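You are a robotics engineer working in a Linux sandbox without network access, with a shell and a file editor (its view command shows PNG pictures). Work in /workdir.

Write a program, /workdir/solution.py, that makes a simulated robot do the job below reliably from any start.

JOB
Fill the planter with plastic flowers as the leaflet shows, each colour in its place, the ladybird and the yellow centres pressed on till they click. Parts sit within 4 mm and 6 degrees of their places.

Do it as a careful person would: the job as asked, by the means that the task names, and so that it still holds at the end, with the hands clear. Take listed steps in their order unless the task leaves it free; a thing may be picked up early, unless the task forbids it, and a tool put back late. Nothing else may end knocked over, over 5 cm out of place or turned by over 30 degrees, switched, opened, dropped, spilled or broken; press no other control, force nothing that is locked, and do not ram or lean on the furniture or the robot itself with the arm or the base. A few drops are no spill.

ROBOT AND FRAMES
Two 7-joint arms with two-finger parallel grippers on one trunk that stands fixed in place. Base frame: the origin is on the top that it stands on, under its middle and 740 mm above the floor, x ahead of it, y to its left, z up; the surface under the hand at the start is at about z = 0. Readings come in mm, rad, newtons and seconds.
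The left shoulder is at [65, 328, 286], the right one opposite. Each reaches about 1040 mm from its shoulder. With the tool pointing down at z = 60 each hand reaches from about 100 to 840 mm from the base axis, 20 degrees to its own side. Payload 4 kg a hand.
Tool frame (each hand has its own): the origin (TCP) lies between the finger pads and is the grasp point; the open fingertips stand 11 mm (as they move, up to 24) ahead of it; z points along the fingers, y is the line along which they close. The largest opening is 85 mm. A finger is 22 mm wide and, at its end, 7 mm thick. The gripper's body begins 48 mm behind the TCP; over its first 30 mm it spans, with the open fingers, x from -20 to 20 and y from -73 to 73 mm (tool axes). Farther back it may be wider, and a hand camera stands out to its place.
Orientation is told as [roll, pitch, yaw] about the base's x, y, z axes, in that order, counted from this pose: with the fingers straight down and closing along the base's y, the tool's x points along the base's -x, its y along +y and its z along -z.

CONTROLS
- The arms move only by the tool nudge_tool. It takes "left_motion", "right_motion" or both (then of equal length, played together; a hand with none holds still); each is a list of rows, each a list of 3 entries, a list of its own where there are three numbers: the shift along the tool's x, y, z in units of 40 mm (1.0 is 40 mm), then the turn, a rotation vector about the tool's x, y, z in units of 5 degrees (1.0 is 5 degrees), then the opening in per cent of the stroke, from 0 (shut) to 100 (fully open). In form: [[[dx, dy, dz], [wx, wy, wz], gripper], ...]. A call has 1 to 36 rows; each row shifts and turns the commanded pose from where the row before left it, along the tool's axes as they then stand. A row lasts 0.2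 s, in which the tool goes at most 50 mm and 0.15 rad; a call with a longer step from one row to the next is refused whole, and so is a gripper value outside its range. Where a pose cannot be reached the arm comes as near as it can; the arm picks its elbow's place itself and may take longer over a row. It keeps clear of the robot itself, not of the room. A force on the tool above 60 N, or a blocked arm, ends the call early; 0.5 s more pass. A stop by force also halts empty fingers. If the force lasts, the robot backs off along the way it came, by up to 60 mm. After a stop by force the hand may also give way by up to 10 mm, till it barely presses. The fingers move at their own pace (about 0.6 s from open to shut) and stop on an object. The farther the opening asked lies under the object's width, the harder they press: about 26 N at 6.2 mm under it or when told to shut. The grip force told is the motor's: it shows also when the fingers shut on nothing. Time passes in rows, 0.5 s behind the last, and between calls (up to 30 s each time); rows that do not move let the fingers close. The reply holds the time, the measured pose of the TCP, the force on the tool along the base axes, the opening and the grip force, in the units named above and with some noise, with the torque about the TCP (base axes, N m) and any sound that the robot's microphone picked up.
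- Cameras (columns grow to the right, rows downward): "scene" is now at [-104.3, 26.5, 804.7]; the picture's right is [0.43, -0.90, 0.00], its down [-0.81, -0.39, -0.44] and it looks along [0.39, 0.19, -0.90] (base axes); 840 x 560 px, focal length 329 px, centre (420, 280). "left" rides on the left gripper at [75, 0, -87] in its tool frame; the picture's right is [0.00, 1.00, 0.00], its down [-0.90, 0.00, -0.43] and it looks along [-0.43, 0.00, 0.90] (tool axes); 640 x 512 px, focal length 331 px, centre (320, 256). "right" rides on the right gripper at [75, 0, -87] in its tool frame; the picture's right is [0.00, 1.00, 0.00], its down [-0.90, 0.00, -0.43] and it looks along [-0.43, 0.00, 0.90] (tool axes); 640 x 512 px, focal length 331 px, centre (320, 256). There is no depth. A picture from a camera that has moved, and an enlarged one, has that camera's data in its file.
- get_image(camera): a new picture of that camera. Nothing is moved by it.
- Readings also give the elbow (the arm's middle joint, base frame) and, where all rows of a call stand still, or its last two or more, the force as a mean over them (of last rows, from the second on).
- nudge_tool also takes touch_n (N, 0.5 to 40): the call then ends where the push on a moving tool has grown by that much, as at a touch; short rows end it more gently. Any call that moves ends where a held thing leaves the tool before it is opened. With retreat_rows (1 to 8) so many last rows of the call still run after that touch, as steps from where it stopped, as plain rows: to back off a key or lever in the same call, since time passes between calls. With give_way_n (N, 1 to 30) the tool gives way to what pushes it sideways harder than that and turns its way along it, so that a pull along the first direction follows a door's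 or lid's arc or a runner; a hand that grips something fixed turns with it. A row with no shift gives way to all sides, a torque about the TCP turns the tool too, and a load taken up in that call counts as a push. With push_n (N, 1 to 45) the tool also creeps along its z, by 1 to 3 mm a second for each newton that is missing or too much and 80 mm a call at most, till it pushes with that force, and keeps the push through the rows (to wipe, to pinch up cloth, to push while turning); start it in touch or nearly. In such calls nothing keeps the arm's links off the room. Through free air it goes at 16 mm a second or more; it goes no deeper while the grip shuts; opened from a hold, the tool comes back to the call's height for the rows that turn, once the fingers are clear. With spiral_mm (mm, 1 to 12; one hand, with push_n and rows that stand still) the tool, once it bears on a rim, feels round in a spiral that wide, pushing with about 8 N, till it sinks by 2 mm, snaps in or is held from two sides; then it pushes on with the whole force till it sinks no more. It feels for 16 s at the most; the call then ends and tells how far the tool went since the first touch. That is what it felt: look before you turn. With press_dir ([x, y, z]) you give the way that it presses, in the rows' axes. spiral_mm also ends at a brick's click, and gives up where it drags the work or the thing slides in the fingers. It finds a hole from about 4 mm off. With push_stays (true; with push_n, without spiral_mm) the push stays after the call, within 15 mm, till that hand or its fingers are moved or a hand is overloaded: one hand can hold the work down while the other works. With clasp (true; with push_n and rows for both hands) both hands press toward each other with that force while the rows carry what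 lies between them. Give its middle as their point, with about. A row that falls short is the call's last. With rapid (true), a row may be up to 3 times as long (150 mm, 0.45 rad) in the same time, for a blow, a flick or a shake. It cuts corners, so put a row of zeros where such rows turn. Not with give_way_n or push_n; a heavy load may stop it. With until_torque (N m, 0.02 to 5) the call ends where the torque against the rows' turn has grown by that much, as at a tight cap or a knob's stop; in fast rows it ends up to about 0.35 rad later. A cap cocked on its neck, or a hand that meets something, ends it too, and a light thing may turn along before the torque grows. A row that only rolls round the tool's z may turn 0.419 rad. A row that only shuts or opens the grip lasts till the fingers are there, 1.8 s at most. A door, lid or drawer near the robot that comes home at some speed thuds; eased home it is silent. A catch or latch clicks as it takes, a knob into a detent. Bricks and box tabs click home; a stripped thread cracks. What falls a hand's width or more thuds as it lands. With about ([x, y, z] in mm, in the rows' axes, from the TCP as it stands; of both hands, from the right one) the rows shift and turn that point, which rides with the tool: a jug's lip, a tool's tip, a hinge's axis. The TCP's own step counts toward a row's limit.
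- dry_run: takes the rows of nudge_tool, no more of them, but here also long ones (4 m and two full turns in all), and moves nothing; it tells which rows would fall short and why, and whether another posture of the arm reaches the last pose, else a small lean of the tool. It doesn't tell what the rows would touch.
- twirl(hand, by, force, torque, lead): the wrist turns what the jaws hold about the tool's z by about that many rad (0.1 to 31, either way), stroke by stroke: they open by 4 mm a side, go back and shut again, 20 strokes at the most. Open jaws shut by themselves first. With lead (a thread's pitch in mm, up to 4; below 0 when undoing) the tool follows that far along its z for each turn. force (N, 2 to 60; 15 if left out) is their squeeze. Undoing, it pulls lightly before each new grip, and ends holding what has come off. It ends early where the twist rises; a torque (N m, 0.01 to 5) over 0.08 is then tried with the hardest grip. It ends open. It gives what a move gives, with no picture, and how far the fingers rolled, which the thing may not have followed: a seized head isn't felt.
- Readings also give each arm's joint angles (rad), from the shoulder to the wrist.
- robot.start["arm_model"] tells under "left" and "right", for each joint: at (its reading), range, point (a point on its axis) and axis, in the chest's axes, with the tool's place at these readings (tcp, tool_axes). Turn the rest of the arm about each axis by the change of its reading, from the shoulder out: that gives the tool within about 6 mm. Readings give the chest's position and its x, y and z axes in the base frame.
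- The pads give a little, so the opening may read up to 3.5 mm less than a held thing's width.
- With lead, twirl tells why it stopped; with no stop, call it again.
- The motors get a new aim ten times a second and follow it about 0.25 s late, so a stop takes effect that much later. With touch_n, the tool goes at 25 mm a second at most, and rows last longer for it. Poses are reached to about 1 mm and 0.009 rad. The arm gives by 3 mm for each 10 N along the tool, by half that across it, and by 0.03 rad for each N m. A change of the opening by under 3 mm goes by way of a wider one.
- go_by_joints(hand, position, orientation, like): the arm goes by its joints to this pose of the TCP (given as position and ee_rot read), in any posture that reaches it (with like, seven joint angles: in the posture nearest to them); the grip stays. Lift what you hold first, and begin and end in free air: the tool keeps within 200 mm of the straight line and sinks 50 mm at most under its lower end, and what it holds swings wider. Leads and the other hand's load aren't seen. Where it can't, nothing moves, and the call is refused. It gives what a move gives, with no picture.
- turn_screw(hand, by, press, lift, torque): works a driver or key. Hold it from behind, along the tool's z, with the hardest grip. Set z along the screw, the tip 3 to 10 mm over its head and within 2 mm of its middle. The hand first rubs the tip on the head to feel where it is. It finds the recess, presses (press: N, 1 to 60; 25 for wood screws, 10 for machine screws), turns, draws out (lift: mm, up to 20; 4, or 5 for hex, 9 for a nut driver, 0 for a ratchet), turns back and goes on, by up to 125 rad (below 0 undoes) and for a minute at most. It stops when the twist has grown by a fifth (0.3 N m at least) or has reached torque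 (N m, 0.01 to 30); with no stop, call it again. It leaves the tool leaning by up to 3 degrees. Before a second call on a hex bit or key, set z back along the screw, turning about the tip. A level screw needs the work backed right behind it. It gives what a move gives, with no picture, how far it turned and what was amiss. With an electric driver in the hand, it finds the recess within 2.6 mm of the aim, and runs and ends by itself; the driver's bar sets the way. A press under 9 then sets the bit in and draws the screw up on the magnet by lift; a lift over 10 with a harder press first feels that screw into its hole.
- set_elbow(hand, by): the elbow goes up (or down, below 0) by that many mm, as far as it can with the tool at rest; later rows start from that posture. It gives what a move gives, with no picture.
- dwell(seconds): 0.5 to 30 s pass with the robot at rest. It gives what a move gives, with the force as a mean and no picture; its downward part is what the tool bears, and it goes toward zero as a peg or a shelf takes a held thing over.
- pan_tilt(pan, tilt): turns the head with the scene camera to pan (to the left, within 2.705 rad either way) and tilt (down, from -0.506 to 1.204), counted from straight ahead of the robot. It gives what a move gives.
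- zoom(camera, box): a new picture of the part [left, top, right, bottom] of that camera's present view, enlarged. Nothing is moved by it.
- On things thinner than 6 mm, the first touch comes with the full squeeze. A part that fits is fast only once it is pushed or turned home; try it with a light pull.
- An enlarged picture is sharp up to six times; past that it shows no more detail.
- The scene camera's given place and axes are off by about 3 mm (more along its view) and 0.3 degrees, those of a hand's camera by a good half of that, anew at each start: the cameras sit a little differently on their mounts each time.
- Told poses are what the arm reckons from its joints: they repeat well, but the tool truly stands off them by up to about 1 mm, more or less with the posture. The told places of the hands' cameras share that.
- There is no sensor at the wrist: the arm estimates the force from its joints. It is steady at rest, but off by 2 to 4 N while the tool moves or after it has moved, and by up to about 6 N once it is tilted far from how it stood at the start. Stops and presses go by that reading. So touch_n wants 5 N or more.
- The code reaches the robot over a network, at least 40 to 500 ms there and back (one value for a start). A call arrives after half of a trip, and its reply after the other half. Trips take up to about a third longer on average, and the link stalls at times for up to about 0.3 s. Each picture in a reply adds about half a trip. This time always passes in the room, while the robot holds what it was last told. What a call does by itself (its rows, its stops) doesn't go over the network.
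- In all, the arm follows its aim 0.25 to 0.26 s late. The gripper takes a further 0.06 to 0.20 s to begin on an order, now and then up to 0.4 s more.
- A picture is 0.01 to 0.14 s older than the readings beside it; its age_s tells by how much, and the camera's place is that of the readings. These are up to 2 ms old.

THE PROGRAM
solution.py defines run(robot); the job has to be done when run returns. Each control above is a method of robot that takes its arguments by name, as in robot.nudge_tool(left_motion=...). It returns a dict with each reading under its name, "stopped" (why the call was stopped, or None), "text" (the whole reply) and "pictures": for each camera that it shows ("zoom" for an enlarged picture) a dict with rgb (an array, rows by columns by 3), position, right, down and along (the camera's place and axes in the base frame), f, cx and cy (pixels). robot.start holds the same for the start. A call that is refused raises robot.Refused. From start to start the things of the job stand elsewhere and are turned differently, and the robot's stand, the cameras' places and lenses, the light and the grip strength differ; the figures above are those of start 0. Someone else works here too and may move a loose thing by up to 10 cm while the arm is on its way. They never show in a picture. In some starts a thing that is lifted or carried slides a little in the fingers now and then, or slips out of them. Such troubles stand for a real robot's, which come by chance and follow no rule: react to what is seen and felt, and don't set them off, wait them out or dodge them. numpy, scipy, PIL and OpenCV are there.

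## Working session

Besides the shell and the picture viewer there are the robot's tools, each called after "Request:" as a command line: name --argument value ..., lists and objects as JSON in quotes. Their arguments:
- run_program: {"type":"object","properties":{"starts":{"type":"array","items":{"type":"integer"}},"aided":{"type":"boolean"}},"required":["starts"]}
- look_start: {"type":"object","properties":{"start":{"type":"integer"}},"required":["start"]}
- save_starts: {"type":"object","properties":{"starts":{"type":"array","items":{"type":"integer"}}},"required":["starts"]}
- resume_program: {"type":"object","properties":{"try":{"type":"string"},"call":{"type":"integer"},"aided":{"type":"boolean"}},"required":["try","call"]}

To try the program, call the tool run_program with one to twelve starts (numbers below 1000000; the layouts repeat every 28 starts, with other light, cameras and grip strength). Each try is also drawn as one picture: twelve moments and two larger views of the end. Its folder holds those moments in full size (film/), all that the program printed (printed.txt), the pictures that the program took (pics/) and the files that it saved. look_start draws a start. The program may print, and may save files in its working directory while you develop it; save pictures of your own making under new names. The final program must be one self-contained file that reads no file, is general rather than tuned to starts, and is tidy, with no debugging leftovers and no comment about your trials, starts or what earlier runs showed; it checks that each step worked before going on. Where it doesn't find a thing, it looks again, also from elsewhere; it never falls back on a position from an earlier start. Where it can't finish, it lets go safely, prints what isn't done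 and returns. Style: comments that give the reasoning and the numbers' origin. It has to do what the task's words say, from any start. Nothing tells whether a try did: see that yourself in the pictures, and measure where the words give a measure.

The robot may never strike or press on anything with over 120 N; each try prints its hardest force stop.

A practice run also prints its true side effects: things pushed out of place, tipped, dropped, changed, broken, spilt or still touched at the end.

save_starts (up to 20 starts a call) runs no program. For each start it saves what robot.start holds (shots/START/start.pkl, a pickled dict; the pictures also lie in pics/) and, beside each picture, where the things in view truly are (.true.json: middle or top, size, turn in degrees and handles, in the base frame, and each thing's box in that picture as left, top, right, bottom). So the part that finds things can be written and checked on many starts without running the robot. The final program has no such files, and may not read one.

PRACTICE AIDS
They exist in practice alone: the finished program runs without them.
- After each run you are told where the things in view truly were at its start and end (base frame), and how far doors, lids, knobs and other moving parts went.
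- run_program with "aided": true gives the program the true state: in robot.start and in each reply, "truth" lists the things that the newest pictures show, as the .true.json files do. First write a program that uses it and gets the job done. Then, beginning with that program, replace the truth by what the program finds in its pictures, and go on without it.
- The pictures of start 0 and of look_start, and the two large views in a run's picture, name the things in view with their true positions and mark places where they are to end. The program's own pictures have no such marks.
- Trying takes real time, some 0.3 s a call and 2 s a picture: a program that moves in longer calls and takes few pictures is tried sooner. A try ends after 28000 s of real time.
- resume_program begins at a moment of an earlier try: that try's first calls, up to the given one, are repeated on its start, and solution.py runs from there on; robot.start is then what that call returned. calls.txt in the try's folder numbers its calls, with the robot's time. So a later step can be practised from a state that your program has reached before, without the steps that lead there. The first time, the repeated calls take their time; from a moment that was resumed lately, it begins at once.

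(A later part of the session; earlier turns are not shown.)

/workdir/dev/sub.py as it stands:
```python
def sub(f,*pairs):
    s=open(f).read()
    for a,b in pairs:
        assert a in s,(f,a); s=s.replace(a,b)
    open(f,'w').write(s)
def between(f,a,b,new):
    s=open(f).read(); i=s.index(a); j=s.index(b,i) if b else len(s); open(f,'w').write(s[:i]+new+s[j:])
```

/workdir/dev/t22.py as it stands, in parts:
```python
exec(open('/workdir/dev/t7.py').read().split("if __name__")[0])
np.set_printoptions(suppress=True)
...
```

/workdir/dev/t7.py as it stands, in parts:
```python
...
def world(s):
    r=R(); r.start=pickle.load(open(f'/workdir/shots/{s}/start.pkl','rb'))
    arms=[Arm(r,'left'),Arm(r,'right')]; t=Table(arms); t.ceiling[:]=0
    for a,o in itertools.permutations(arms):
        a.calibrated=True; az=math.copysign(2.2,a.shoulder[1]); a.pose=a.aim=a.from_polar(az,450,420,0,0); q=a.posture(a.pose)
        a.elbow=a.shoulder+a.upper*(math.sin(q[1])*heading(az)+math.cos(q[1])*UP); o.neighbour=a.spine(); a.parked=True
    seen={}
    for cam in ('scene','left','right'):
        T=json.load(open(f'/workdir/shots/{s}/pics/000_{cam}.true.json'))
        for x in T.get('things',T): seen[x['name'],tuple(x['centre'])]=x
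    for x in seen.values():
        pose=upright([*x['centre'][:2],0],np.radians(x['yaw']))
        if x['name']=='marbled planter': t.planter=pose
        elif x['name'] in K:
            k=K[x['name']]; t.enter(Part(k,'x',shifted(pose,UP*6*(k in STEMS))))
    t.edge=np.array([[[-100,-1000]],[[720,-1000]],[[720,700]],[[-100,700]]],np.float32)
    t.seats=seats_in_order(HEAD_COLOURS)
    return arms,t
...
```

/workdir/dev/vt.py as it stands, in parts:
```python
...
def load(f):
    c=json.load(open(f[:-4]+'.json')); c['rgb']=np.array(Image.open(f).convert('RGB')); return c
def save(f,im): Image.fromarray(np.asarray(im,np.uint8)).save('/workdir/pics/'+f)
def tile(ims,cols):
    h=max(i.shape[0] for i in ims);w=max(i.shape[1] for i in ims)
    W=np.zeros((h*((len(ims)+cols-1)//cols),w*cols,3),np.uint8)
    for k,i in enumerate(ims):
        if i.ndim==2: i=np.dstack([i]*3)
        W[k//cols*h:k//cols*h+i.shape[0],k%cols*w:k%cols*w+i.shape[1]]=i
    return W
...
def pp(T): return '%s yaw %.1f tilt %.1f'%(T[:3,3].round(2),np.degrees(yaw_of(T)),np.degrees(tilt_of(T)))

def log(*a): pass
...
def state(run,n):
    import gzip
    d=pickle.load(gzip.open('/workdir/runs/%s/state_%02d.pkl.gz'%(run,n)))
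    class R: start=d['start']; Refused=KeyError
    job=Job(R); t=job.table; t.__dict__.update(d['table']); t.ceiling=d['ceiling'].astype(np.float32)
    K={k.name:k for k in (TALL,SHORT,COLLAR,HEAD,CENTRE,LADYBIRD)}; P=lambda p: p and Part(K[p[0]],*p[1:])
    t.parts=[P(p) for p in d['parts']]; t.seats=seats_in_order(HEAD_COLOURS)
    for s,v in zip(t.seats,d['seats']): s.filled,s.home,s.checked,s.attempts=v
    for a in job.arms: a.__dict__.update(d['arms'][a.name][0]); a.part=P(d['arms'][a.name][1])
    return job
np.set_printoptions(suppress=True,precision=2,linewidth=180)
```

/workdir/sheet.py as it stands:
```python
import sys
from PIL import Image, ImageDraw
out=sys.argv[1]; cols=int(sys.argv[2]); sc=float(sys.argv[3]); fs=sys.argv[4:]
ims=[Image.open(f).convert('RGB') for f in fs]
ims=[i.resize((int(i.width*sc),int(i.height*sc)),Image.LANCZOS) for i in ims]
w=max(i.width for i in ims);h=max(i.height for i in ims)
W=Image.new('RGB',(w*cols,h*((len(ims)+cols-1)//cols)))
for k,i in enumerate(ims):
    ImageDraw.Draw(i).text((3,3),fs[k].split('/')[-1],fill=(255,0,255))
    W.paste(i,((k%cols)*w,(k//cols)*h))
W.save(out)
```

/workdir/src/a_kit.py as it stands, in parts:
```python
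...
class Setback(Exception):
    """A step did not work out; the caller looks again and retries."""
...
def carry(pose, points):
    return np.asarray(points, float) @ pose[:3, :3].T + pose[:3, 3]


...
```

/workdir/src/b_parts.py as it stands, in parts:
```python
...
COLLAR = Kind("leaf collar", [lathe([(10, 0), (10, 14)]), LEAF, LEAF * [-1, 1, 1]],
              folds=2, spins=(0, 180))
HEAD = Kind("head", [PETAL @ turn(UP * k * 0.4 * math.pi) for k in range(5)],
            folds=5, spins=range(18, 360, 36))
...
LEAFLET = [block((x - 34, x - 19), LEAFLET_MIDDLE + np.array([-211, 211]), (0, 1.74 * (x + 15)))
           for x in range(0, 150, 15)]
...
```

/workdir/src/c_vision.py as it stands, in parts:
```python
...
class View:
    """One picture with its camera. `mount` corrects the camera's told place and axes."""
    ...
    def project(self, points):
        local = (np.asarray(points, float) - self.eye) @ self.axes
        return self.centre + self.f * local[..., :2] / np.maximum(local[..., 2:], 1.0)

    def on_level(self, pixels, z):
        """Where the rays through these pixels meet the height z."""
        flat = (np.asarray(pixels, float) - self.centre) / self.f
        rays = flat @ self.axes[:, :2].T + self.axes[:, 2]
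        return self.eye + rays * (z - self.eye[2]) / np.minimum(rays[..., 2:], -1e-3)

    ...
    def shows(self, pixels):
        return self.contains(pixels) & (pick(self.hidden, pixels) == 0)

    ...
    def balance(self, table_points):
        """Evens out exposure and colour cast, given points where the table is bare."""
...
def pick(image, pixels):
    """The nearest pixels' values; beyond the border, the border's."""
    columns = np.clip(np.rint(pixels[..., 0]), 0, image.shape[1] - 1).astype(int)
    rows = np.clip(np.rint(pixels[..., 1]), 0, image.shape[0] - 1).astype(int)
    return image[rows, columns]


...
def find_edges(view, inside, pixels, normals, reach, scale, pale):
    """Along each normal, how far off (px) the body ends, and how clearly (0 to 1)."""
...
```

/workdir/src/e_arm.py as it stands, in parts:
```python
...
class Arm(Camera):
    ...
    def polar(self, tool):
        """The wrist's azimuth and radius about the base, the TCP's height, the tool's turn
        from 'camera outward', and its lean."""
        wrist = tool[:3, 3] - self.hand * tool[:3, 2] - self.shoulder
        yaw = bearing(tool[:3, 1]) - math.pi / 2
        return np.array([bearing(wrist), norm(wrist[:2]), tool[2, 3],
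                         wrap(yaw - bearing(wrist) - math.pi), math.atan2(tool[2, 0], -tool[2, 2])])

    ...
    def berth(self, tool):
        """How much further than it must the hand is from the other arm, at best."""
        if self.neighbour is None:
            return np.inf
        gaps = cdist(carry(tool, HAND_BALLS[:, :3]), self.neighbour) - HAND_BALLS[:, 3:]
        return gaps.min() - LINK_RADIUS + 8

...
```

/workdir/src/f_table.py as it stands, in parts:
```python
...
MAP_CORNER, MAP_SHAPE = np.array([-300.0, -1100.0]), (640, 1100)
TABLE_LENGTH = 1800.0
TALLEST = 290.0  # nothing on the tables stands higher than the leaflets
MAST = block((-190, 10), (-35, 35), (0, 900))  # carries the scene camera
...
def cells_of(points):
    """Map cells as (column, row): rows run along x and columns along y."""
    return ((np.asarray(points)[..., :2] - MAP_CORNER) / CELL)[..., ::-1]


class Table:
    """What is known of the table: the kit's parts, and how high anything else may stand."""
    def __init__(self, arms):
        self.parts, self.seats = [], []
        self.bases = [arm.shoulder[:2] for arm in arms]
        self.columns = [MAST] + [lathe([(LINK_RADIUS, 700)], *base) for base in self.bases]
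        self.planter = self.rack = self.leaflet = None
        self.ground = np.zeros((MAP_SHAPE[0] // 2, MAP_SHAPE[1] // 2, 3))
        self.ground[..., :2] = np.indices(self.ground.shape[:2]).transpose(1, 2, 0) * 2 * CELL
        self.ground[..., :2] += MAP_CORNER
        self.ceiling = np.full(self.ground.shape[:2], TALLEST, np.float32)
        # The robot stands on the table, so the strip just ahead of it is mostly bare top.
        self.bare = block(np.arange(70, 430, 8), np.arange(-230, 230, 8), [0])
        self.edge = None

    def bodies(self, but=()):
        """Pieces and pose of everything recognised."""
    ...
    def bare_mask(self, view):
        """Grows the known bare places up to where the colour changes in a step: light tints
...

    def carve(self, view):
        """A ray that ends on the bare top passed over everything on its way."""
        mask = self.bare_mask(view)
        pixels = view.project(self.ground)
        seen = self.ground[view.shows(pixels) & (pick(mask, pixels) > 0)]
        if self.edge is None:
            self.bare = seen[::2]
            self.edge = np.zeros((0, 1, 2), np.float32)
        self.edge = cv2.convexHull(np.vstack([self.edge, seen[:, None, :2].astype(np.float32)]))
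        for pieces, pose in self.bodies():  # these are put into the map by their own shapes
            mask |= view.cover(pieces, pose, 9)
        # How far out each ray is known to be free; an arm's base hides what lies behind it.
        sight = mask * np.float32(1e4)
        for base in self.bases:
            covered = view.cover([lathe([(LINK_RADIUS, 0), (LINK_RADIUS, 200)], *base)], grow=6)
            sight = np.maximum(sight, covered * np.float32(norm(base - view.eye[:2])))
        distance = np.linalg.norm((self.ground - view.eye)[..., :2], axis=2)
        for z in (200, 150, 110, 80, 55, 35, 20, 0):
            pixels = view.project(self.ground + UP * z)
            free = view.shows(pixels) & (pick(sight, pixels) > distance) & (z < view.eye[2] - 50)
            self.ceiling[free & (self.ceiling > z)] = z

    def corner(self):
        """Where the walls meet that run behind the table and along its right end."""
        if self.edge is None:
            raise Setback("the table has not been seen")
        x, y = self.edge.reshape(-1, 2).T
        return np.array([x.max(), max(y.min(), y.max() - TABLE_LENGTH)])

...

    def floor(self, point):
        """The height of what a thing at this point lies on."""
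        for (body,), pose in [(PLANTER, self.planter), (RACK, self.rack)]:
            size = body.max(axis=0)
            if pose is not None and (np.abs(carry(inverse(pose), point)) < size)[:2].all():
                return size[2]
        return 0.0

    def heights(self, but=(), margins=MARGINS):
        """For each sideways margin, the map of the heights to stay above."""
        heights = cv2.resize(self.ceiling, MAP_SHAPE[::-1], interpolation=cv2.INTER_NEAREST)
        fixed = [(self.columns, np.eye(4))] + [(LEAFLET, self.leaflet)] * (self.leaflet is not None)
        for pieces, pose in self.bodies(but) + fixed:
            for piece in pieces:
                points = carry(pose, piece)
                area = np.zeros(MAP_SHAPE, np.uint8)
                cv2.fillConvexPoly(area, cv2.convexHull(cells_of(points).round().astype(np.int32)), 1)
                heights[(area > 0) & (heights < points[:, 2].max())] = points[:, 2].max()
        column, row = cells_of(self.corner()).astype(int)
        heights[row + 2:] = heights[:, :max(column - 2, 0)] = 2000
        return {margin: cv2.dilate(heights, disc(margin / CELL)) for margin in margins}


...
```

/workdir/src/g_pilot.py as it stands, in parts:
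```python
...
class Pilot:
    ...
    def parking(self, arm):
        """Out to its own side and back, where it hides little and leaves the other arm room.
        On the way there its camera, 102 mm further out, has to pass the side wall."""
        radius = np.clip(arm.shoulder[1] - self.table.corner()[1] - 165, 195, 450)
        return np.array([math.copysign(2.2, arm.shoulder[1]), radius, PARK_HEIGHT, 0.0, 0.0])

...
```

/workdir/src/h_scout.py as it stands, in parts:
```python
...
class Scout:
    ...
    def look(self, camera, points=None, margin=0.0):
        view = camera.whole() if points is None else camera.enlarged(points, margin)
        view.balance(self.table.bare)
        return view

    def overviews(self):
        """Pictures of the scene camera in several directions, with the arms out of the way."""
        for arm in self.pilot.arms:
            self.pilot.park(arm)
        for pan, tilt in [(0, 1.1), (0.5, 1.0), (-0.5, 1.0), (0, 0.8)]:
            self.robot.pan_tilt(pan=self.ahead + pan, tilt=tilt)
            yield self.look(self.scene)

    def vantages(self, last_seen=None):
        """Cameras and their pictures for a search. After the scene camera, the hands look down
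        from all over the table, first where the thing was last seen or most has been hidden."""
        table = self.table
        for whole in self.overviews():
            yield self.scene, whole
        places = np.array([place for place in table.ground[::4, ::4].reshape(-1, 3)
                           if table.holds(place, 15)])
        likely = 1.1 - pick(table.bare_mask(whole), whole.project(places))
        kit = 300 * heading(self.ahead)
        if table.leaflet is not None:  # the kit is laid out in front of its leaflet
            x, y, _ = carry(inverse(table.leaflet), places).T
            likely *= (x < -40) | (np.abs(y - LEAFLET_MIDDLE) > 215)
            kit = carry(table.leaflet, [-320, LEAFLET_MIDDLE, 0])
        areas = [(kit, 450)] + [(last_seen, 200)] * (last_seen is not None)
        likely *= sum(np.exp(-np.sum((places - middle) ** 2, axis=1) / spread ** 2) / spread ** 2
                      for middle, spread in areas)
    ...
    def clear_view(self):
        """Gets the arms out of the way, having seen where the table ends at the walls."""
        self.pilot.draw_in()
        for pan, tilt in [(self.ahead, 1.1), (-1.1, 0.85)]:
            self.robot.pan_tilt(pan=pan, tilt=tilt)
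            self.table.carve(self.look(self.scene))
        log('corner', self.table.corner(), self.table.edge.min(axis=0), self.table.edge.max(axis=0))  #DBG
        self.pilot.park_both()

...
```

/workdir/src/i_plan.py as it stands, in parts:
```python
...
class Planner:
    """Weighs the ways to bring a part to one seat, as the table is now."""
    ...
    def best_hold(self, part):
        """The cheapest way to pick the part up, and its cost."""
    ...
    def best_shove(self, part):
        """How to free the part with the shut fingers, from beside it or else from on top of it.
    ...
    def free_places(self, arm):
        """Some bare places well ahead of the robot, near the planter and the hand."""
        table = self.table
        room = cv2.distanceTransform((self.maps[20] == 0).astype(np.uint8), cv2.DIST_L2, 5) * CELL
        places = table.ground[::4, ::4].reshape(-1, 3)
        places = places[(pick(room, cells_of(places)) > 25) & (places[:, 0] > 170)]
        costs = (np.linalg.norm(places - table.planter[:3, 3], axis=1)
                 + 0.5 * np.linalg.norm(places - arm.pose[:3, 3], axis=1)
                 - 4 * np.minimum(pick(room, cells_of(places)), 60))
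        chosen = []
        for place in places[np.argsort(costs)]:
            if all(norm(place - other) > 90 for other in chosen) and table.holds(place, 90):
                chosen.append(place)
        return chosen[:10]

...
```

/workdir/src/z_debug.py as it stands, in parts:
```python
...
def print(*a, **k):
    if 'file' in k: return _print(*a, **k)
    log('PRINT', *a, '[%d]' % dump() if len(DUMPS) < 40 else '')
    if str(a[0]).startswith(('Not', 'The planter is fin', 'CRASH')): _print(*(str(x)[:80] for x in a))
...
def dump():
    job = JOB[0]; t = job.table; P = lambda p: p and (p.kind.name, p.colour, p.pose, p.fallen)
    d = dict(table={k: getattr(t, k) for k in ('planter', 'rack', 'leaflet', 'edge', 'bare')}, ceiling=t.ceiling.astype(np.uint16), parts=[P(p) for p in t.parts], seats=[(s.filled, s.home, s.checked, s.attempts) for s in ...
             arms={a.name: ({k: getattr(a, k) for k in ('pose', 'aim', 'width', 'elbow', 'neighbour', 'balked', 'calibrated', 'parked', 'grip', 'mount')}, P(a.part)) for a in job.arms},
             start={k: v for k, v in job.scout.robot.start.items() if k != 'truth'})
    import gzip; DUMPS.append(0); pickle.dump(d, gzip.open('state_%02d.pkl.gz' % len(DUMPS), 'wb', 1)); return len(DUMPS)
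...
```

```bash
cd /workdir && cat > dev/t8.py <<'E'
exec(open('/workdir/dev/vt.py').read())
def showmap(t,name,x0=-100,x1=800,y0=-600,y1=700):
    h=t.heights(margins=[2])[2]; (c0,r0),(c1,r1)=cells_of([[x0,y0],[x1,y1]]).astype(int)
    im=cv2.applyColorMap(np.clip(np.sqrt(h[r0:r1,c0:c1]) * 14, 0, 255).astype(np.uint8), cv2.COLORMAP_JET)[::-1, ::-1,::-1]; return im
j=state('031_start7',3); t=j.table; print(pp(t.leaflet),[pp(p.pose) for p in t.parts if p.kind is COLLAR],t.corner())
a=showmap(t,'')
j=state('031_start6',2); t=j.table; print(t.corner(),[(p.colour,pp(p.pose)) for p in t.parts if p.kind is HEAD]); 
for arm in j.arms: print(arm.name,pp(arm.pose),arm.parked,arm.polar(arm.pose),arm.berth(arm.pose))
save('a.png',tile([a,showmap(t,'')],2))
E
python3 dev/t8.py; sed -n '/===== teal leaf collar of flower 5 1/,/5 3 cpu/p' runs/031_start7/log.txt | cut -c1-140; ls runs/031_start7/pics | tail -12
```

```text
[ 559.03 -194.91    0.  ] yaw 0.6 tilt 0.0 ['[564.41 172.92  -0.49] yaw 12.4 tilt 0.0'] [  792. -1100.]
[ 788. -812.] [('orange', '[220.66 142.09  -0.05] yaw 27.6 tilt 0.0'), ('red', '[435.28 469.29  -0.03] yaw -14.8 tilt 0.0'), ('purple', '[265.46 359.34  -0.07] yaw -12.0 tilt 0.0'), ('pink', '[486.96 376.12   0.  ] yaw -8.1 tilt 0.0'), ('white', '[174.78 422.97  -0.09] yaw 5.0 tilt 0.0')]
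left [200.8 111.2 420. ] yaw -57.2 tilt 179.8 False [ -1.   261.29 420.     0.    -0.  ] 383.82364182141254
right [-204.8 -693.3  419.8] yaw -126.1 tilt 179.8 True [ -2.2  449.12 419.8    0.     0.  ] 960.9466416315413
===== teal leaf collar of flower 5 1 cpu 52 real 505
  . r 602.7 travel>follow>move [231.8, 23.3, 419.5] [0.0, 0.267, 2.977] F [-0.5, 0.2, 0.2] w 29.6 0.0 q3 -0.01  
  . r 604.5 travel>park>travel>follow>swing [233.0, 23.1, 419.9] [-0.002, 0.002, 2.77] F [-1.3, 1.3, -0.1] w 29.6 0.2 q3 -0.009  
  . r 608.2 travel>park>travel>follow>swing [472.5, -325.4, 419.6] [0.002, -0.003, 2.164] F [0.0, 0.5, 0.7] w 29.6 0.1 q3 0.026  
  . r 612.0 travel>park>travel>follow>swing [257.3, -713.4, 420.4] [0.0, -0.003, 1.55] F [-0.1, 0.0, 0.3] w 29.6 0.0 q3 0.04  
  . r 615.8 travel>park>travel>follow>swing [-205.1, -693.6, 419.8] [-0.003, 0.004, 0.937] F [-0.8, 0.5, 0.9] w 29.6 0.1 q3 0.061  
  . l 620.0 approach>hover>travel>follow>swing [314.0, 744.8, 419.9] [-0.002, 0.002, -1.396] F [-0.8, -0.6, 0.4] w 18.0 0.1 q3 -0.01  
  . l 623.9 approach>hover>travel>follow>swing [576.4, 248.9, 420.5] [0.0, 0.003, -1.859] F [0.0, 0.9, -0.3] w 18.0 0.0 q3 -0.016  
  . l 626.6 hover>travel>move [576.5, 249.1, 157.3] [-0.002, 0.002, -1.859] F [-0.4, -1.0, 0.0] w 18.0 0.1 q3 -0.002  
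  . l 628.2 approach>hover>set_opening>rest [576.3, 249.2, 157.3] [-0.002, 0.002, -1.859] F [-0.2, -1.3, 0.3] w 85.2 0.1 q3 -0.003  
#93 sight leaf collar [564.31 172.94  -0.29] yaw 12.4 tilt 0.0 share 1.00
PRINT The teal leaf collar of flower 5: it lies where the fingers cannot get at it. [1]
===== teal leaf collar of flower 5 2 cpu 54 real 522
  . l 631.4 approach>hover>travel>follow>swing [585.0, 240.0, 157.3] [0.0, 0.002, -1.873] F [0.5, 0.3, 0.8] w 85.2 0.0 q3 -0.005  
  . l 632.4 hover>travel>move [585.0, 240.0, 157.3] [0.0, 0.002, -1.873] F [0.8, 0.2, 0.7] w 85.2 0.1 q3 -0.005  
  . l 633.5 approach>hover>set_opening>rest [585.0, 240.0, 157.3] [0.0, 0.002, -1.873] F [0.8, 0.2, 0.9] w 85.2 0.0 q3 -0.005  
#94 sight leaf collar [564.5  172.94  -0.41] yaw 12.4 tilt 0.0 share 1.00
PRINT The teal leaf collar of flower 5: it lies where the fingers cannot get at it. [2]
===== teal leaf collar of flower 5 3 cpu 55 real 527
===== teal leaf collar of flower 5 10 cpu 65 real 559
  . l 668.1 hover>travel>move [585.3, 238.9, 156.2] [0.0, 0.002, -1.873] F [-0.7, 0.9, 1.0] w 85.2 0.1 q3 -0.005  
  . l 669.1 approach>hover>set_opening>rest [585.3, 238.9, 156.2] [0.0, 0.002, -1.873] F [-1.0, 1.1, 1.0] w 85.2 0.0 q3 -0.005  
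#102 sight leaf collar [564.26 172.36  -0.8 ] yaw 12.4 tilt 0.0 share 1.00
PRINT The teal leaf collar of flower 5: it lies where the fingers cannot get at it. [10]
===== teal leaf collar of flower 5 11 cpu 66 real 564
  . l 672.7 hover>travel>move [585.3, 238.9, 156.2] [0.0, 0.002, -1.873] F [-0.8, 0.4, 0.9] w 85.2 0.1 q3 -0.005  
  . l 673.7 approach>hover>set_opening>rest [585.3, 238.9, 156.2] [0.0, 0.002, -1.873] F [-1.2, 0.5, 1.1] w 85.2 0.1 q3 -0.005  
#103 sight leaf collar [564.25 172.32  -0.83] yaw 12.4 tilt 0.0 share 1.00
PRINT The teal leaf collar of flower 5: it lies where the fingers cannot get at it. [11]
===== teal leaf collar of flower 5 12 cpu 68 real 568
  . l 676.9 hover>travel>move [585.3, 238.9, 156.2] [0.0, 0.002, -1.873] F [-1.1, 0.5, 1.2] w 85.2 0.1 q3 -0.005  
  . l 677.9 approach>hover>set_opening>rest [585.3, 238.9, 156.2] [0.0, 0.002, -1.873] F [-0.8, 0.4, 1.3] w 85.2 0.0 q3 -0.005  
#104 sight leaf collar [564.25 172.32  -0.84] yaw 12.4 tilt 0.0 share 1.00
PRINT The teal leaf collar of flower 5: it lies where the fingers cannot get at it. [12]
===== teal leaf collar of flower 5 13 cpu 69 real 573
  . l 681.5 hover>travel>move [585.3, 238.9, 156.2] [0.0, 0.002, -1.873] F [-0.6, 0.1, 1.1] w 85.2 0.1 q3 -0.005  
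  . l 682.5 approach>hover>set_opening>rest [585.3, 238.9, 156.2] [0.0, 0.002, -1.873] F [-0.7, -0.1, 1.3] w 85.2 0.1 q3 -0.005  
#105 sight leaf collar [564.25 172.31  -0.86] yaw 12.4 tilt 0.0 share 1.00
PRINT The teal leaf collar of flower 5: it lies where the fingers cannot get at it. [13]
===== teal leaf collar of flower 5 14 cpu 71 real 577
  . l 686.1 hover>travel>move [585.3, 238.9, 156.2] [0.0, 0.002, -1.873] F [-1.7, -0.4, 0.9] w 85.2 0.0 q3 -0.005  
  . l 687.1 approach>hover>set_opening>rest [585.3, 238.9, 156.2] [0.0, 0.002, -1.873] F [-1.7, -0.5, 1.1] w 85.2 0.0 q3 -0.005  
#106 sight leaf collar [564.26 172.29  -0.89] yaw 12.4 tilt 0.0 share 1.00
PRINT The teal leaf collar of flower 5: it lies where the fingers cannot get at it. [14]
===== teal leaf collar of flower 5 15 cpu 72 real 582
  . l 690.4 hover>travel>move [585.3, 238.9, 156.2] [0.0, 0.002, -1.873] F [-1.7, -0.5, 0.8] w 85.2 0.0 q3 -0.005  
  . l 691.4 approach>hover>set_opening>rest [585.3, 238.9, 156.2] [0.0, 0.002, -1.873] F [-1.6, -0.8, 0.8] w 85.2 0.1 q3 -0.005  
#107 sight leaf collar [564.26 172.28  -0.9 ] yaw 12.4 tilt 0.0 share 1.00
PRINT The teal leaf collar of flower 5: it lies where the fingers cannot get at it. [15]
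===== teal leaf collar of flower 5 16 cpu 74 real 586
  . l 694.8 hover>travel>move [585.3, 238.9, 156.2] [0.0, 0.002, -1.873] F [-0.8, -0.1, 0.8] w 85.2 0.0 q3 -0.005  
  . l 695.8 approach>hover>set_opening>rest [585.3, 238.9, 156.2] [0.0, 0.002, -1.873] F [-0.6, -0.2, 1.1] w 85.2 0.1 q3 -0.005  
#108 sight leaf collar [564.26 172.3   -0.89] yaw 12.4 tilt 0.0 share 1.00
PRINT The teal leaf collar of flower 5: it lies where the fingers cannot get at it. [16]
===== teal leaf collar of flower 5 17 cpu 75 real 591
  . l 699.1 hover>travel>move [585.3, 238.9, 156.2] [0.0, 0.002, -1.873] F [-0.6, -0.1, 0.3] w 85.2 0.0 q3 -0.005  
  . l 700.1 approach>hover>set_opening>rest [585.3, 238.9, 156.2] [0.0, 0.002, -1.873] F [-0.5, 0.2, -0.1] w 85.2 0.1 q3 -0.005  
#109 sight leaf collar [564.26 172.27  -0.91] yaw 12.4 tilt 0.0 share 1.00
PRINT The teal leaf collar of flower 5: it lies where the fingers cannot get at it. [17]
===== teal leaf collar of flower 5 18 cpu 76 real 596
  . l 703.6 hover>travel>move [585.3, 238.9, 156.2] [0.0, 0.002, -1.873] F [0.2, 0.0, -0.3] w 85.2 0.0 q3 -0.005  
  . l 704.6 approach>hover>set_opening>rest [585.3, 238.9, 156.2] [0.0, 0.002, -1.873] F [0.4, 0.1, 0.1] w 85.2 0.1 q3 -0.005  
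#110 sight leaf collar [564.26 172.3   -0.9 ] yaw 12.4 tilt 0.0 share 0.99
PRINT The teal leaf collar of flower 5: it lies where the fingers cannot get at it. [18]
===== teal leaf collar of flower 5 19 cpu 77 real 600
  . l 707.8 hover>travel>move [585.3, 238.9, 156.2] [0.0, 0.002, -1.873] F [0.3, 0.0, -0.2] w 85.2 0.1 q3 -0.005  
  . l 708.9 approach>hover>set_opening>rest [585.3, 238.9, 156.2] [0.0, 0.002, -1.873] F [0.4, 0.2, -0.2] w 85.2 0.1 q3 -0.005  
#111 sight leaf collar [564.25 172.25  -0.92] yaw 12.4 tilt 0.0 share 1.00
PRINT The teal leaf collar of flower 5: it lies where the fingers cannot get at it. [19]
===== teal leaf collar of flower 5 20 cpu 79 real 604
  . l 712.0 hover>travel>move [585.3, 238.9, 156.2] [0.0, 0.002, -1.873] F [0.0, 0.4, -0.4] w 85.2 0.0 q3 -0.005  
  . l 713.1 approach>hover>set_opening>rest [585.3, 238.9, 156.2] [0.0, 0.002, -1.873] F [0.2, 0.1, -0.5] w 85.2 0.0 q3 -0.005  
#112 sight leaf collar [564.25 172.26  -0.94] yaw 12.4 tilt 0.0 share 1.00
PRINT The teal leaf collar of flower 5: it lies where the fingers cannot get at it. [20]
===== teal leaf collar of flower 5 21 cpu 80 real 609
  . l 716.4 hover>travel>move [585.3, 238.9, 156.2] [0.0, 0.002, -1.873] F [0.5, 0.7, -0.8] w 85.2 0.2 q3 -0.005  
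  . l 717.4 approach>hover>set_opening>rest [585.3, 238.9, 156.2] [0.0, 0.002, -1.873] F [0.5, 0.8, -0.7] w 85.2 0.1 q3 -0.005  
#113 sight leaf collar [564.25 172.25  -0.95] yaw 12.4 tilt 0.0 share 1.00
PRINT The teal leaf collar of flower 5: it lies where the fingers cannot get at it. [21]
===== teal leaf collar of flower 5 22 cpu 81 real 614
  . l 720.6 hover>travel>move [585.3, 238.9, 156.2] [0.0, 0.002, -1.873] F [0.1, 0.2, -0.9] w 85.2 0.1 q3 -0.005  
  . l 721.7 approach>hover>set_opening>rest [585.3, 238.9, 156.2] [0.0, 0.002, -1.873] F [-0.3, 0.4, -0.9] w 85.2 0.1 q3 -0.005  
#114 sight leaf collar [564.24 172.26  -0.94] yaw 12.4 tilt 0.0 share 1.00
PRINT The teal leaf collar of flower 5: it lies where the fingers cannot get at it. [22]
===== teal leaf collar of flower 5 23 cpu 82 real 618
  . l 724.8 hover>travel>move [585.3, 238.9, 156.2] [0.0, 0.002, -1.873] F [-0.5, 0.8, -1.3] w 85.2 0.0 q3 -0.005  
  . l 725.9 approach>hover>set_opening>rest [585.3, 238.9, 156.2] [0.0, 0.002, -1.873] F [-0.4, 0.8, -1.3] w 85.2 0.0 q3 -0.005  
#115 sight leaf collar [564.23 172.26  -0.94] yaw 12.4 tilt 0.0 share 1.00
PRINT The teal leaf collar of flower 5: it lies where the fingers cannot get at it. [23]
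===== teal leaf collar of flower 5 24 cpu 84 real 622
  . l 729.2 hover>travel>move [585.3, 238.9, 156.2] [0.0, 0.002, -1.873] F [-0.4, 0.6, -1.4] w 85.2 0.1 q3 -0.005  
  . l 730.3 approach>hover>set_opening>rest [585.3, 238.9, 156.2] [0.0, 0.002, -1.873] F [-0.3, 0.6, -1.5] w 85.2 0.1 q3 -0.005  
#116 sight leaf collar [564.24 172.26  -0.94] yaw 12.4 tilt 0.0 share 1.00
PRINT The teal leaf collar of flower 5: it lies where the fingers cannot get at it. [24]
  . l 735.0 travel>follow>move [584.5, 239.0, 420.9] [0.0, 0.002, -1.873] F [-0.2, -1.7, 1.0] w 85.2 0.1 q3 0.028  
  . l 739.0 finish>park>travel>follow>swing [319.9, 747.5, 419.7] [0.002, -0.003, -1.407] F [2.1, -0.9, -0.1] w 85.2 0.1 q3 0.051  
  . l 742.9 finish>park>travel>follow>swing [-205.0, 693.3, 419.7] [0.0, 0.003, -0.941] F [2.1, -0.4, -0.2] w 85.2 0.0 q3 0.058  
PRINT Not done: teal leaf collar of flower 5, white head of flower 2, yellow centre of flower 2, orange head of flower 4, yellow centre of f
planter [248.11  30.46   0.  ] yaw 170.8 tilt 0.0 leaflet [ 559.03 -194.91    0.  ] yaw 0.6 tilt 0.0 ['red', 'white', 'purple', 'orange', 'p
   teal leaf collar [564.24 172.26  -0.94] yaw 12.4 tilt 0.0
   white head [ 305.41 -154.56   -0.01] yaw 7.1 tilt 0.0
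   yellow centre [ 235.54 -214.24   -0.06] yaw 0.0 tilt 0.0
   yellow centre [268.01 -72.37  -0.04] yaw 0.0 tilt 0.0
   yellow centre [327.29 -66.35  -0.05] yaw 0.0 tilt 0.0
   yellow centre [ 535.16 -385.67   -0.02] yaw 0.0 tilt 0.0
   yellow centre [ 661.44 -439.64   -0.05] yaw 0.0 tilt 0.0
   orange head [417.8  357.4   -0.01] yaw -0.1 tilt 0.0
   red head [217.23 185.5   -0.04] yaw 23.4 tilt 0.0
   purple head [214.28 296.09  -0.03] yaw -22.7 tilt 0.0
   pink head [190.01 390.12  -0.05] yaw -24.8 tilt 0.0
real time 637.5484342575073
489_left.json
489_left.png
492_zoom.json
492_zoom.png
493_left.json
493_left.png
499_scene.json
499_scene.png
500_scene.json
500_scene.png
501_zoom.json
501_zoom.png
```

View /workdir/pics/a.png

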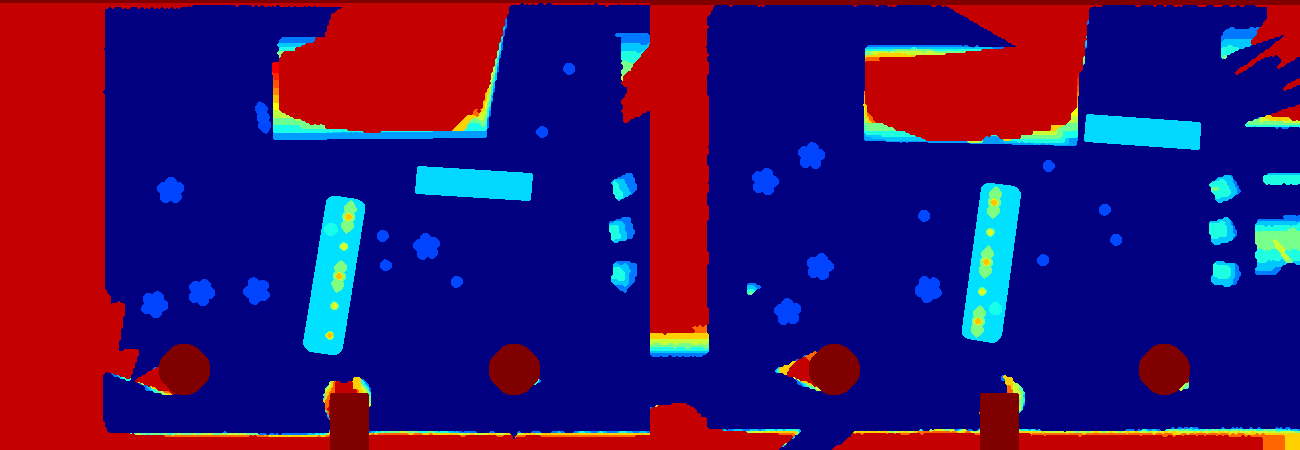

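```bash
cd /workdir && ls runs/031_start6/pics | grep scene.png | head -8 | tr '\n' ' '; python3 sheet.py pics/a.png 2 0.75 runs/031_start7/pics/493_left.png $(ls runs/031_start6/pics/*scene.png | sed -n 4p) shots/6/pics/000_scene.png shots/7/pics/000_scene.png; grep corner runs/031_start6/log.txt
```

```text
000_scene.png 004_scene.png 006_scene.png 012_scene.png 1120_scene.png 1127_scene.png 1132_scene.png 1141_scene.png corner [  788. -1100.] [[  -68. -1100.]] [[788. 588.]]
```

View /workdir/pics/a.png

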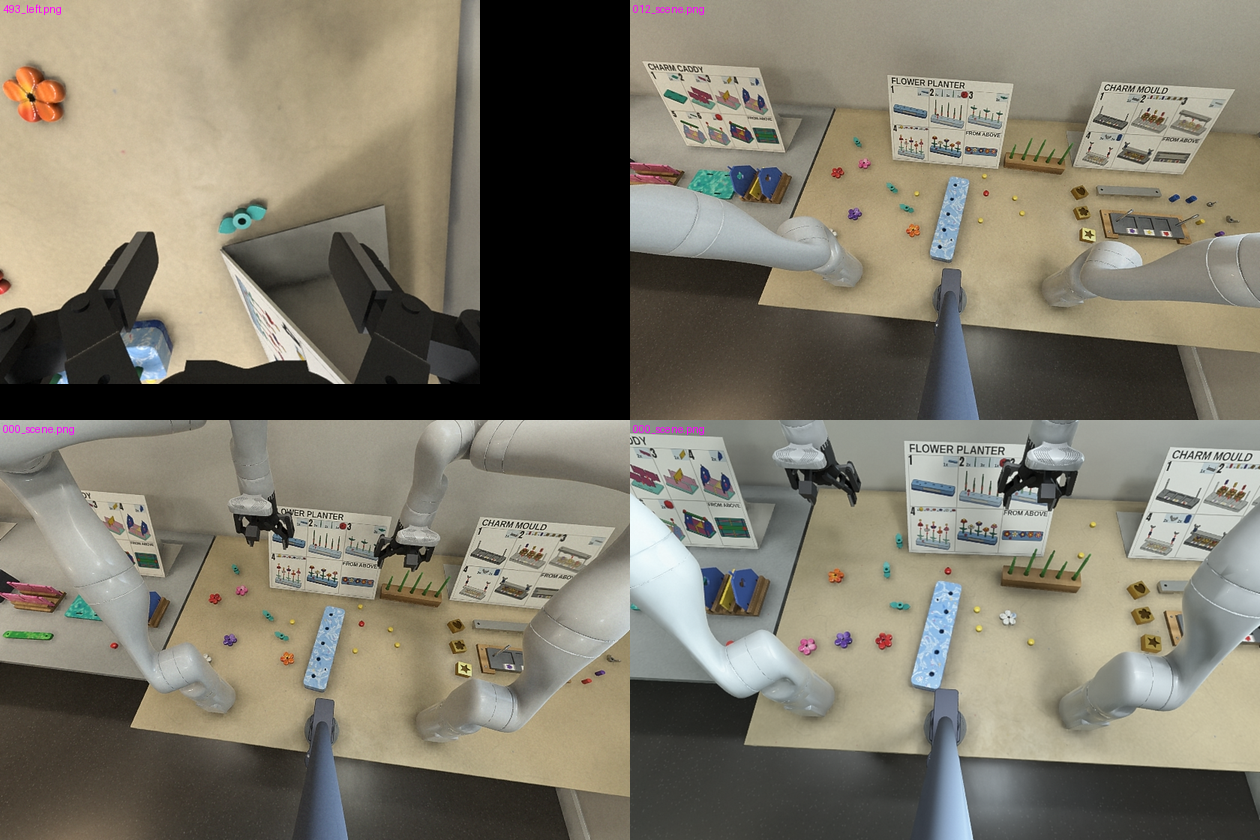

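```bash
cd /workdir && cat > dev/t8.py <<'E'
exec(open('/workdir/dev/vt.py').read())
run=sys.argv[1]
j=state(run,1); t=Table(j.arms); ims=[]
fs=sorted([f for f in glob.glob(f'runs/{run}/pics/*.png') if 'zoom' not in f and '/000' not in f],key=lambda f:int(f.split('/')[-1].split('_')[0]))
last=None
for f in fs[:int(sys.argv[2])]:
    v=View(load(f)); v.balance(t.bare); m=t.bare_mask(v); t.carve(v); e=np.r_[t.edge.min(0)[0],t.edge.max(0)[0]]
    if last is None or np.abs(e-last).max()>15:
        print(f,e,v.gain); im=v.rgb.copy(); im[m>0]=im[m>0]*0.6+[0,100,0]; ims.append(im[::2,::2])
    last=e
save('a.png',tile(ims,3))
E
python3 dev/t8.py 031_start6 70; for r in 27 25 13 7 12; do python3 - <<E
exec(open('/workdir/dev/vt.py').read())
n=len(glob.glob('runs/031_start$r/state*')); t=state('031_start$r',n).table; print($r,t.edge.min(0),t.edge.max(0),[l for l in open('runs/031_start$r/log.txt') if l.startswith('corner')])
E
done
```

```text
runs/031_start6/pics/004_scene.png [  -64. -1080.   788.   588.] [0.97 0.96 0.96]
runs/031_start6/pics/006_scene.png [  -68. -1100.   788.   588.] [1.   0.98 0.98]
runs/031_start6/pics/267_right.png [ -120. -1100.   788.   588.] [0.83 0.85 0.85]
runs/031_start6/pics/408_left.png [ -152. -1100.   788.   588.] [0.79 0.8  0.81]
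runs/031_start6/pics/461_scene.png [ -212. -1100.   788.   588.] [1.   0.99 0.98]
runs/031_start6/pics/498_left.png [ -252. -1100.   788.  1096.] [0.86 0.86 0.88]
27 [[ -120. -1100.]] [[740. 692.]] ['corner [  736. -1100.] [[ -120. -1100.]] [[736. 692.]]\n']
25 [[ -240. -1100.]] [[976. 488.]] ['corner [  788. -1100.] [[  -68. -1100.]] [[788. 488.]]\n']
13 [[ -192. -1100.]] [[796. 500.]] ['corner [  792. -1100.] [[  -64. -1100.]] [[792. 488.]]\n']
7 [[  -80. -1100.]] [[792. 492.]] ['corner [  792. -1100.] [[  -68. -1100.]] [[792. 492.]]\n']
12 [[ -220. -1100.]] [[788. 728.]] ['corner [  788. -1100.] [[  -72. -1100.]] [[788. 588.]]\n']
```

View /workdir/pics/a.png

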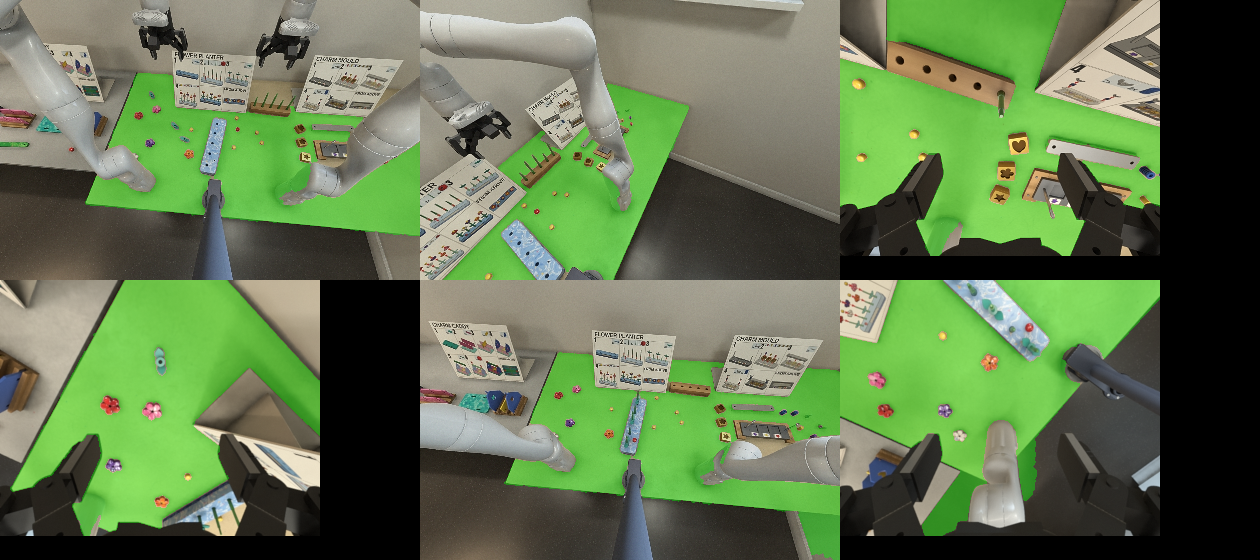

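```bash
cd /workdir && grep -n 'edge\b\|corner()\|holds(' src/*.py dev/t7.py | grep -v '"""\|#' | cut -c1-150; python3 - <<'E'
exec(open('/workdir/dev/sub.py').read())
sub('src/f_table.py',
("TABLE_LENGTH = 1800.0\n","TABLE_DEPTH, TABLE_LENGTH = 860.0, 1800.0\n"),
("        self.edge = None\n","        self.low = self.high = None  # its corners; walls run behind it and along its right end\n"),
('''    def carve(self, view):
        """A ray that ends on the bare top passed over everything on its way."""
        mask = self.bare_mask(view)
        pixels = view.project(self.ground)
        seen = self.ground[view.shows(pixels) & (pick(mask, pixels) > 0)]
        if self.edge is None:
            self.bare = seen[::2]
            self.edge = np.zeros((0, 1, 2), np.float32)
        self.edge = cv2.convexHull(np.vstack([self.edge, seen[:, None, :2].astype(np.float32)]))
''','''    def find_edges(self, views):
        """Arms and leaflets hide parts of the top, and in warm light a wall can pass for it. So
        the two open edges are found by vote, and the table's size bounds the other two."""
        seen = np.zeros(self.ceiling.shape, bool)
        for view in views:
            pixels = view.project(self.ground)
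            seen |= view.shows(pixels) & (pick(self.bare_mask(view), pixels) > 0)
        if seen.mean() < 0.1:
            raise Setback("the table cannot be made out")
        x, y = (np.ma.masked_array(self.ground[..., k], ~seen) for k in range(2))
        front = np.percentile(x.min(axis=0).compressed(), 30)
        left = np.percentile(y.max(axis=1).compressed(), 75)
        self.low = np.array([front, max(y.min(), left - TABLE_LENGTH)])
        self.high = np.array([min(x.max(), front + TABLE_DEPTH), left])
        self.bare = self.ground[seen & self.holds(self.ground, 10)][::2]

    def holds(self, points, inset=0.0):
        points = points[..., :2]
        return ((points >= self.low + inset) & (points <= self.high - inset)).all(axis=-1)

    def carve(self, view):
        """A ray that ends on the bare top passed over everything on its way."""
        pixels = np.indices(view.hidden.shape)[::-1].transpose(1, 2, 0)
        mask = self.bare_mask(view) & self.holds(view.on_level(pixels, 0.0))
'''),
('''        fixed = [(self.columns, np.eye(4))] + [(LEAFLET, self.leaflet)] * (self.leaflet is not None)
        for pieces, pose in self.bodies(but) + fixed:
            for piece in pieces:
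                points = carry(pose, piece)
                area = np.zeros(MAP_SHAPE, np.uint8)
                cv2.fillConvexPoly(area, cv2.convexHull(cells_of(points).round().astype(np.int32)), 1)
                heights[(area > 0) & (heights < points[:, 2].max())] = points[:, 2].max()
        column, row = cells_of(self.corner()).astype(int)
''','''        leaflet = [(LEAFLET, self.leaflet)] * (self.leaflet is not None)
        for pieces, pose in leaflet + self.bodies(but) + [(self.columns, np.eye(4))]:
            for piece in pieces:
                points = carry(pose, piece)
                hull = cv2.convexHull(cells_of(points).round().astype(np.int32))
                area = cv2.fillConvexPoly(np.zeros(MAP_SHAPE, np.uint8), hull, 1) > 0
                below = heights[area] * (pieces is not LEAFLET)  # nothing stands over the leaflet
                heights[area] = np.maximum(below, points[:, 2].max())
        column, row = cells_of([self.high[0], self.low[1]]).astype(int)
'''))
between('src/f_table.py','    def corner(self):','    def floor(self','')
sub('src/g_pilot.py',('self.table.corner()[1]','self.table.low[1]'))
sub('src/h_scout.py',('''        places = np.array([place for place in table.ground[::4, ::4].reshape(-1, 3)
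                           if table.holds(place, 15)])
''','''        places = table.places(15)
'''),
('''        for pan, tilt in [(self.ahead, 1.1), (-1.1, 0.85)]:
            self.robot.pan_tilt(pan=pan, tilt=tilt)
            self.table.carve(self.look(self.scene))
        log('corner', self.table.corner(), self.table.edge.min(axis=0), self.table.edge.max(axis=0))  #DBG
''','''        views = [self.glance(self.ahead, 1.1), self.glance(-1.1, 0.85)]
        self.table.find_edges(views)
        for view in views:
            self.table.carve(view)
        log('corner', self.table.low, self.table.high)  #DBG
'''),
('''    def overviews(self):''','''    def glance(self, pan, tilt):
        self.robot.pan_tilt(pan=pan, tilt=tilt)
        return self.look(self.scene)

    def overviews(self):'''),
('''            self.robot.pan_tilt(pan=self.ahead + pan, tilt=tilt)
            yield self.look(self.scene)
''','''            yield self.glance(self.ahead + pan, tilt)
'''))
sub('src/f_table.py',('''    def carve(self, view):''','''    def places(self, inset):
        """A coarse grid over the top."""
        grid = self.ground[::4, ::4]
        return grid[self.holds(grid, inset)]

    def carve(self, view):'''))
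sub('src/i_plan.py',("        places = table.ground[::4, ::4].reshape(-1, 3)\n","        places = table.places(90)\n"),(" and table.holds(place, 90):",":"))
sub('src/z_debug.py',("'edge', 'bare'","'low', 'high', 'bare'"))
sub('dev/t7.py',("t.edge=np.array([[[-100,-1000]],[[720,-1000]],[[720,700]],[[-100,700]]],np.float32)","t.low=np.array([-100,-1000.]); t.high=np.array([720.,1000])"))
sub('dev/vt.py',("    return job\n","    if t.low is None: t.low=np.array([-70.,-1100]); t.high=np.minimum(t.edge.max(0)[0],[790,690])\n    return job\n"))
E
cat > dev/t8.py <<'E'
exec(open('/workdir/dev/vt.py').read())
j=state('031_start7',1)
for d in sorted(glob.glob('runs/0[123]*')):
    fs=[f for f in (d+'/pics/004_scene.png',d+'/pics/006_scene.png') if glob.glob(f)]
    if len(fs)<2 or d[5:8] not in '017 018 027 028 029 031': continue
    t=Table(j.arms); vs=[View(load(f)) for f in fs]
    for v in vs: v.balance(t.bare)
    t.find_edges(vs); print(d[5:],t.low,t.high,len(t.bare)*2/t.ceiling.size)
for s in range(28):
    t=Table(j.arms); v=View(load(f'shots/{s}/pics/000_scene.png')); v.balance(t.bare)
    try: t.find_edges([v]); print(s,t.low,t.high,end=' | ')
    except Setback: print(s,'none')
j=state('031_start7',1); t=j.table; p=[p for p in t.parts if p.kind is COLLAR][0]
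pl=Planner(j.arms,t,t.seats[8],p); h,c=pl.best_hold(p); print(h and (h.arm.name,np.degrees(h.arm.polar(h.tool)[3:])),c)
try: a,tool,shift,top=pl.best_shove(p); print(a.name,np.degrees(a.polar(tool)[3:]),shift,top)
except Setback as e: print(e)
E
python3 dev/t8.py
```

```text
src/e_arm.py:71:        box = [int(round(edge)) for edge in (*(middle - half), *(middle + half))]
src/f_table.py:30:        self.edge = None
src/f_table.py:73:        if self.edge is None:
src/f_table.py:75:            self.edge = np.zeros((0, 1, 2), np.float32)
src/f_table.py:76:        self.edge = cv2.convexHull(np.vstack([self.edge, seen[:, None, :2].astype(np.float32)]))
src/f_table.py:92:        if self.edge is None:
src/f_table.py:94:        x, y = self.edge.reshape(-1, 2).T
src/f_table.py:97:    def holds(self, point, inset=0.0):
src/f_table.py:98:        return cv2.pointPolygonTest(self.edge, (float(point[0]), float(point[1])), True) >= inset
src/f_table.py:118:        column, row = cells_of(self.corner()).astype(int)
src/g_pilot.py:109:        radius = np.clip(arm.shoulder[1] - self.table.corner()[1] - 165, 195, 450)
src/h_scout.py:37:                           if table.holds(place, 15)])
src/h_scout.py:82:                if planter is None and table.holds(guess[:3, 3]):
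src/h_scout.py:88:            prints = [place for place in prints if table.holds(place)]
src/h_scout.py:108:        return (self.table.holds(place) and norm(place - self.table.planter[:3, 3]) < KIT_SPREAD
src/i_plan.py:196:            if all(norm(place - other) > 90 for other in chosen) and table.holds(place, 90):
src/z_debug.py:51:    d = dict(table={k: getattr(t, k) for k in ('planter', 'rack', 'leaflet', 'edge', 'bare')}, ceiling=t.ceiling.astype(np.uint16), 
dev/t7.py:19:    t.edge=np.array([[[-100,-1000]],[[720,-1000]],[[720,700]],[[-100,700]]],np.float32)
018_start3 [  -68. -1100.] [788. 580.] 0.3151022727272727
027_start29 [  -64. -1100.] [792. 676.] 0.34289772727272727
027_start38 [  -68. -1100.] [780. 664.] 0.32985227272727274
028_start30 [ -112. -1100.] [740. 532.] 0.3181590909090909
029_start14 [ -116. -1100.] [740. 532.] 0.3235795454545455
029_start27 [ -116. -1100.] [736. 684.] 0.34225
029_start32 [-116. -868.] [732. 476.] 0.23467045454545454
031_start12 [  -68. -1100.] [788. 580.] 0.31417045454545456
031_start13 [  -64. -1100.] [792. 484.] 0.3019886363636364
031_start25 [  -64. -1100.] [788. 484.] 0.3054431818181818
031_start27 [ -116. -1100.] [736. 684.] 0.34236363636363637
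031_start6 [  -60. -1100.] [788. 580.] 0.30332954545454544
031_start7 [  -64. -1100.] [792. 488.] 0.30371590909090906
0 [-116. -804.] [728. 680.] | 1 [ -60. -776.] [788. 672.] | 2 [ -108. -1100.] [736. 528.] | 3 [ -68. -960.] [784. 580.] | 4 [ -116. -1008.] [740. 484.] | 5 [  -56. -1100.] [796. 476.] | 6 [  -60. -1072.] [788. 580.] | 7 [ -64. -836.] [780. 488.] | 8 [  -60. -1100.] [788. 572.] | 9 [ -64. -960.] [780. 472.] | 10 [ -56. -776.] [796. 676.] | 11 [-104. -828.] [740. 636.] | 12 [  -68. -1100.] [788. 580.] | 13 [  -56. -1100.] [796. 484.] | 14 [ -116. -1100.] [732. 532.] | 15 [  -64. -1100.] [784. 532.] | 16 [  -68. -1100.] [788. 580.] | 17 [ -60. -452.] [ 676. 1092.] | 18 [  -68. -1100.] [780. 476.] | 19 [  -68. -1100.] [784. 468.] | 20 [ -56. -900.] [800. 480.] | 21 [ -64. -988.] [784. 580.] | 22 [-120. -980.] [732. 580.] | 23 [-108. -872.] [732. 720.] | 24 [  -56. -1092.] [804. 636.] | 25 [  -64. -1100.] [792. 480.] | 26 [ -60. -796.] [796. 576.] | 27 [ -116. -1004.] [736. 684.] | None inf
it lies where the fingers cannot get at it
```

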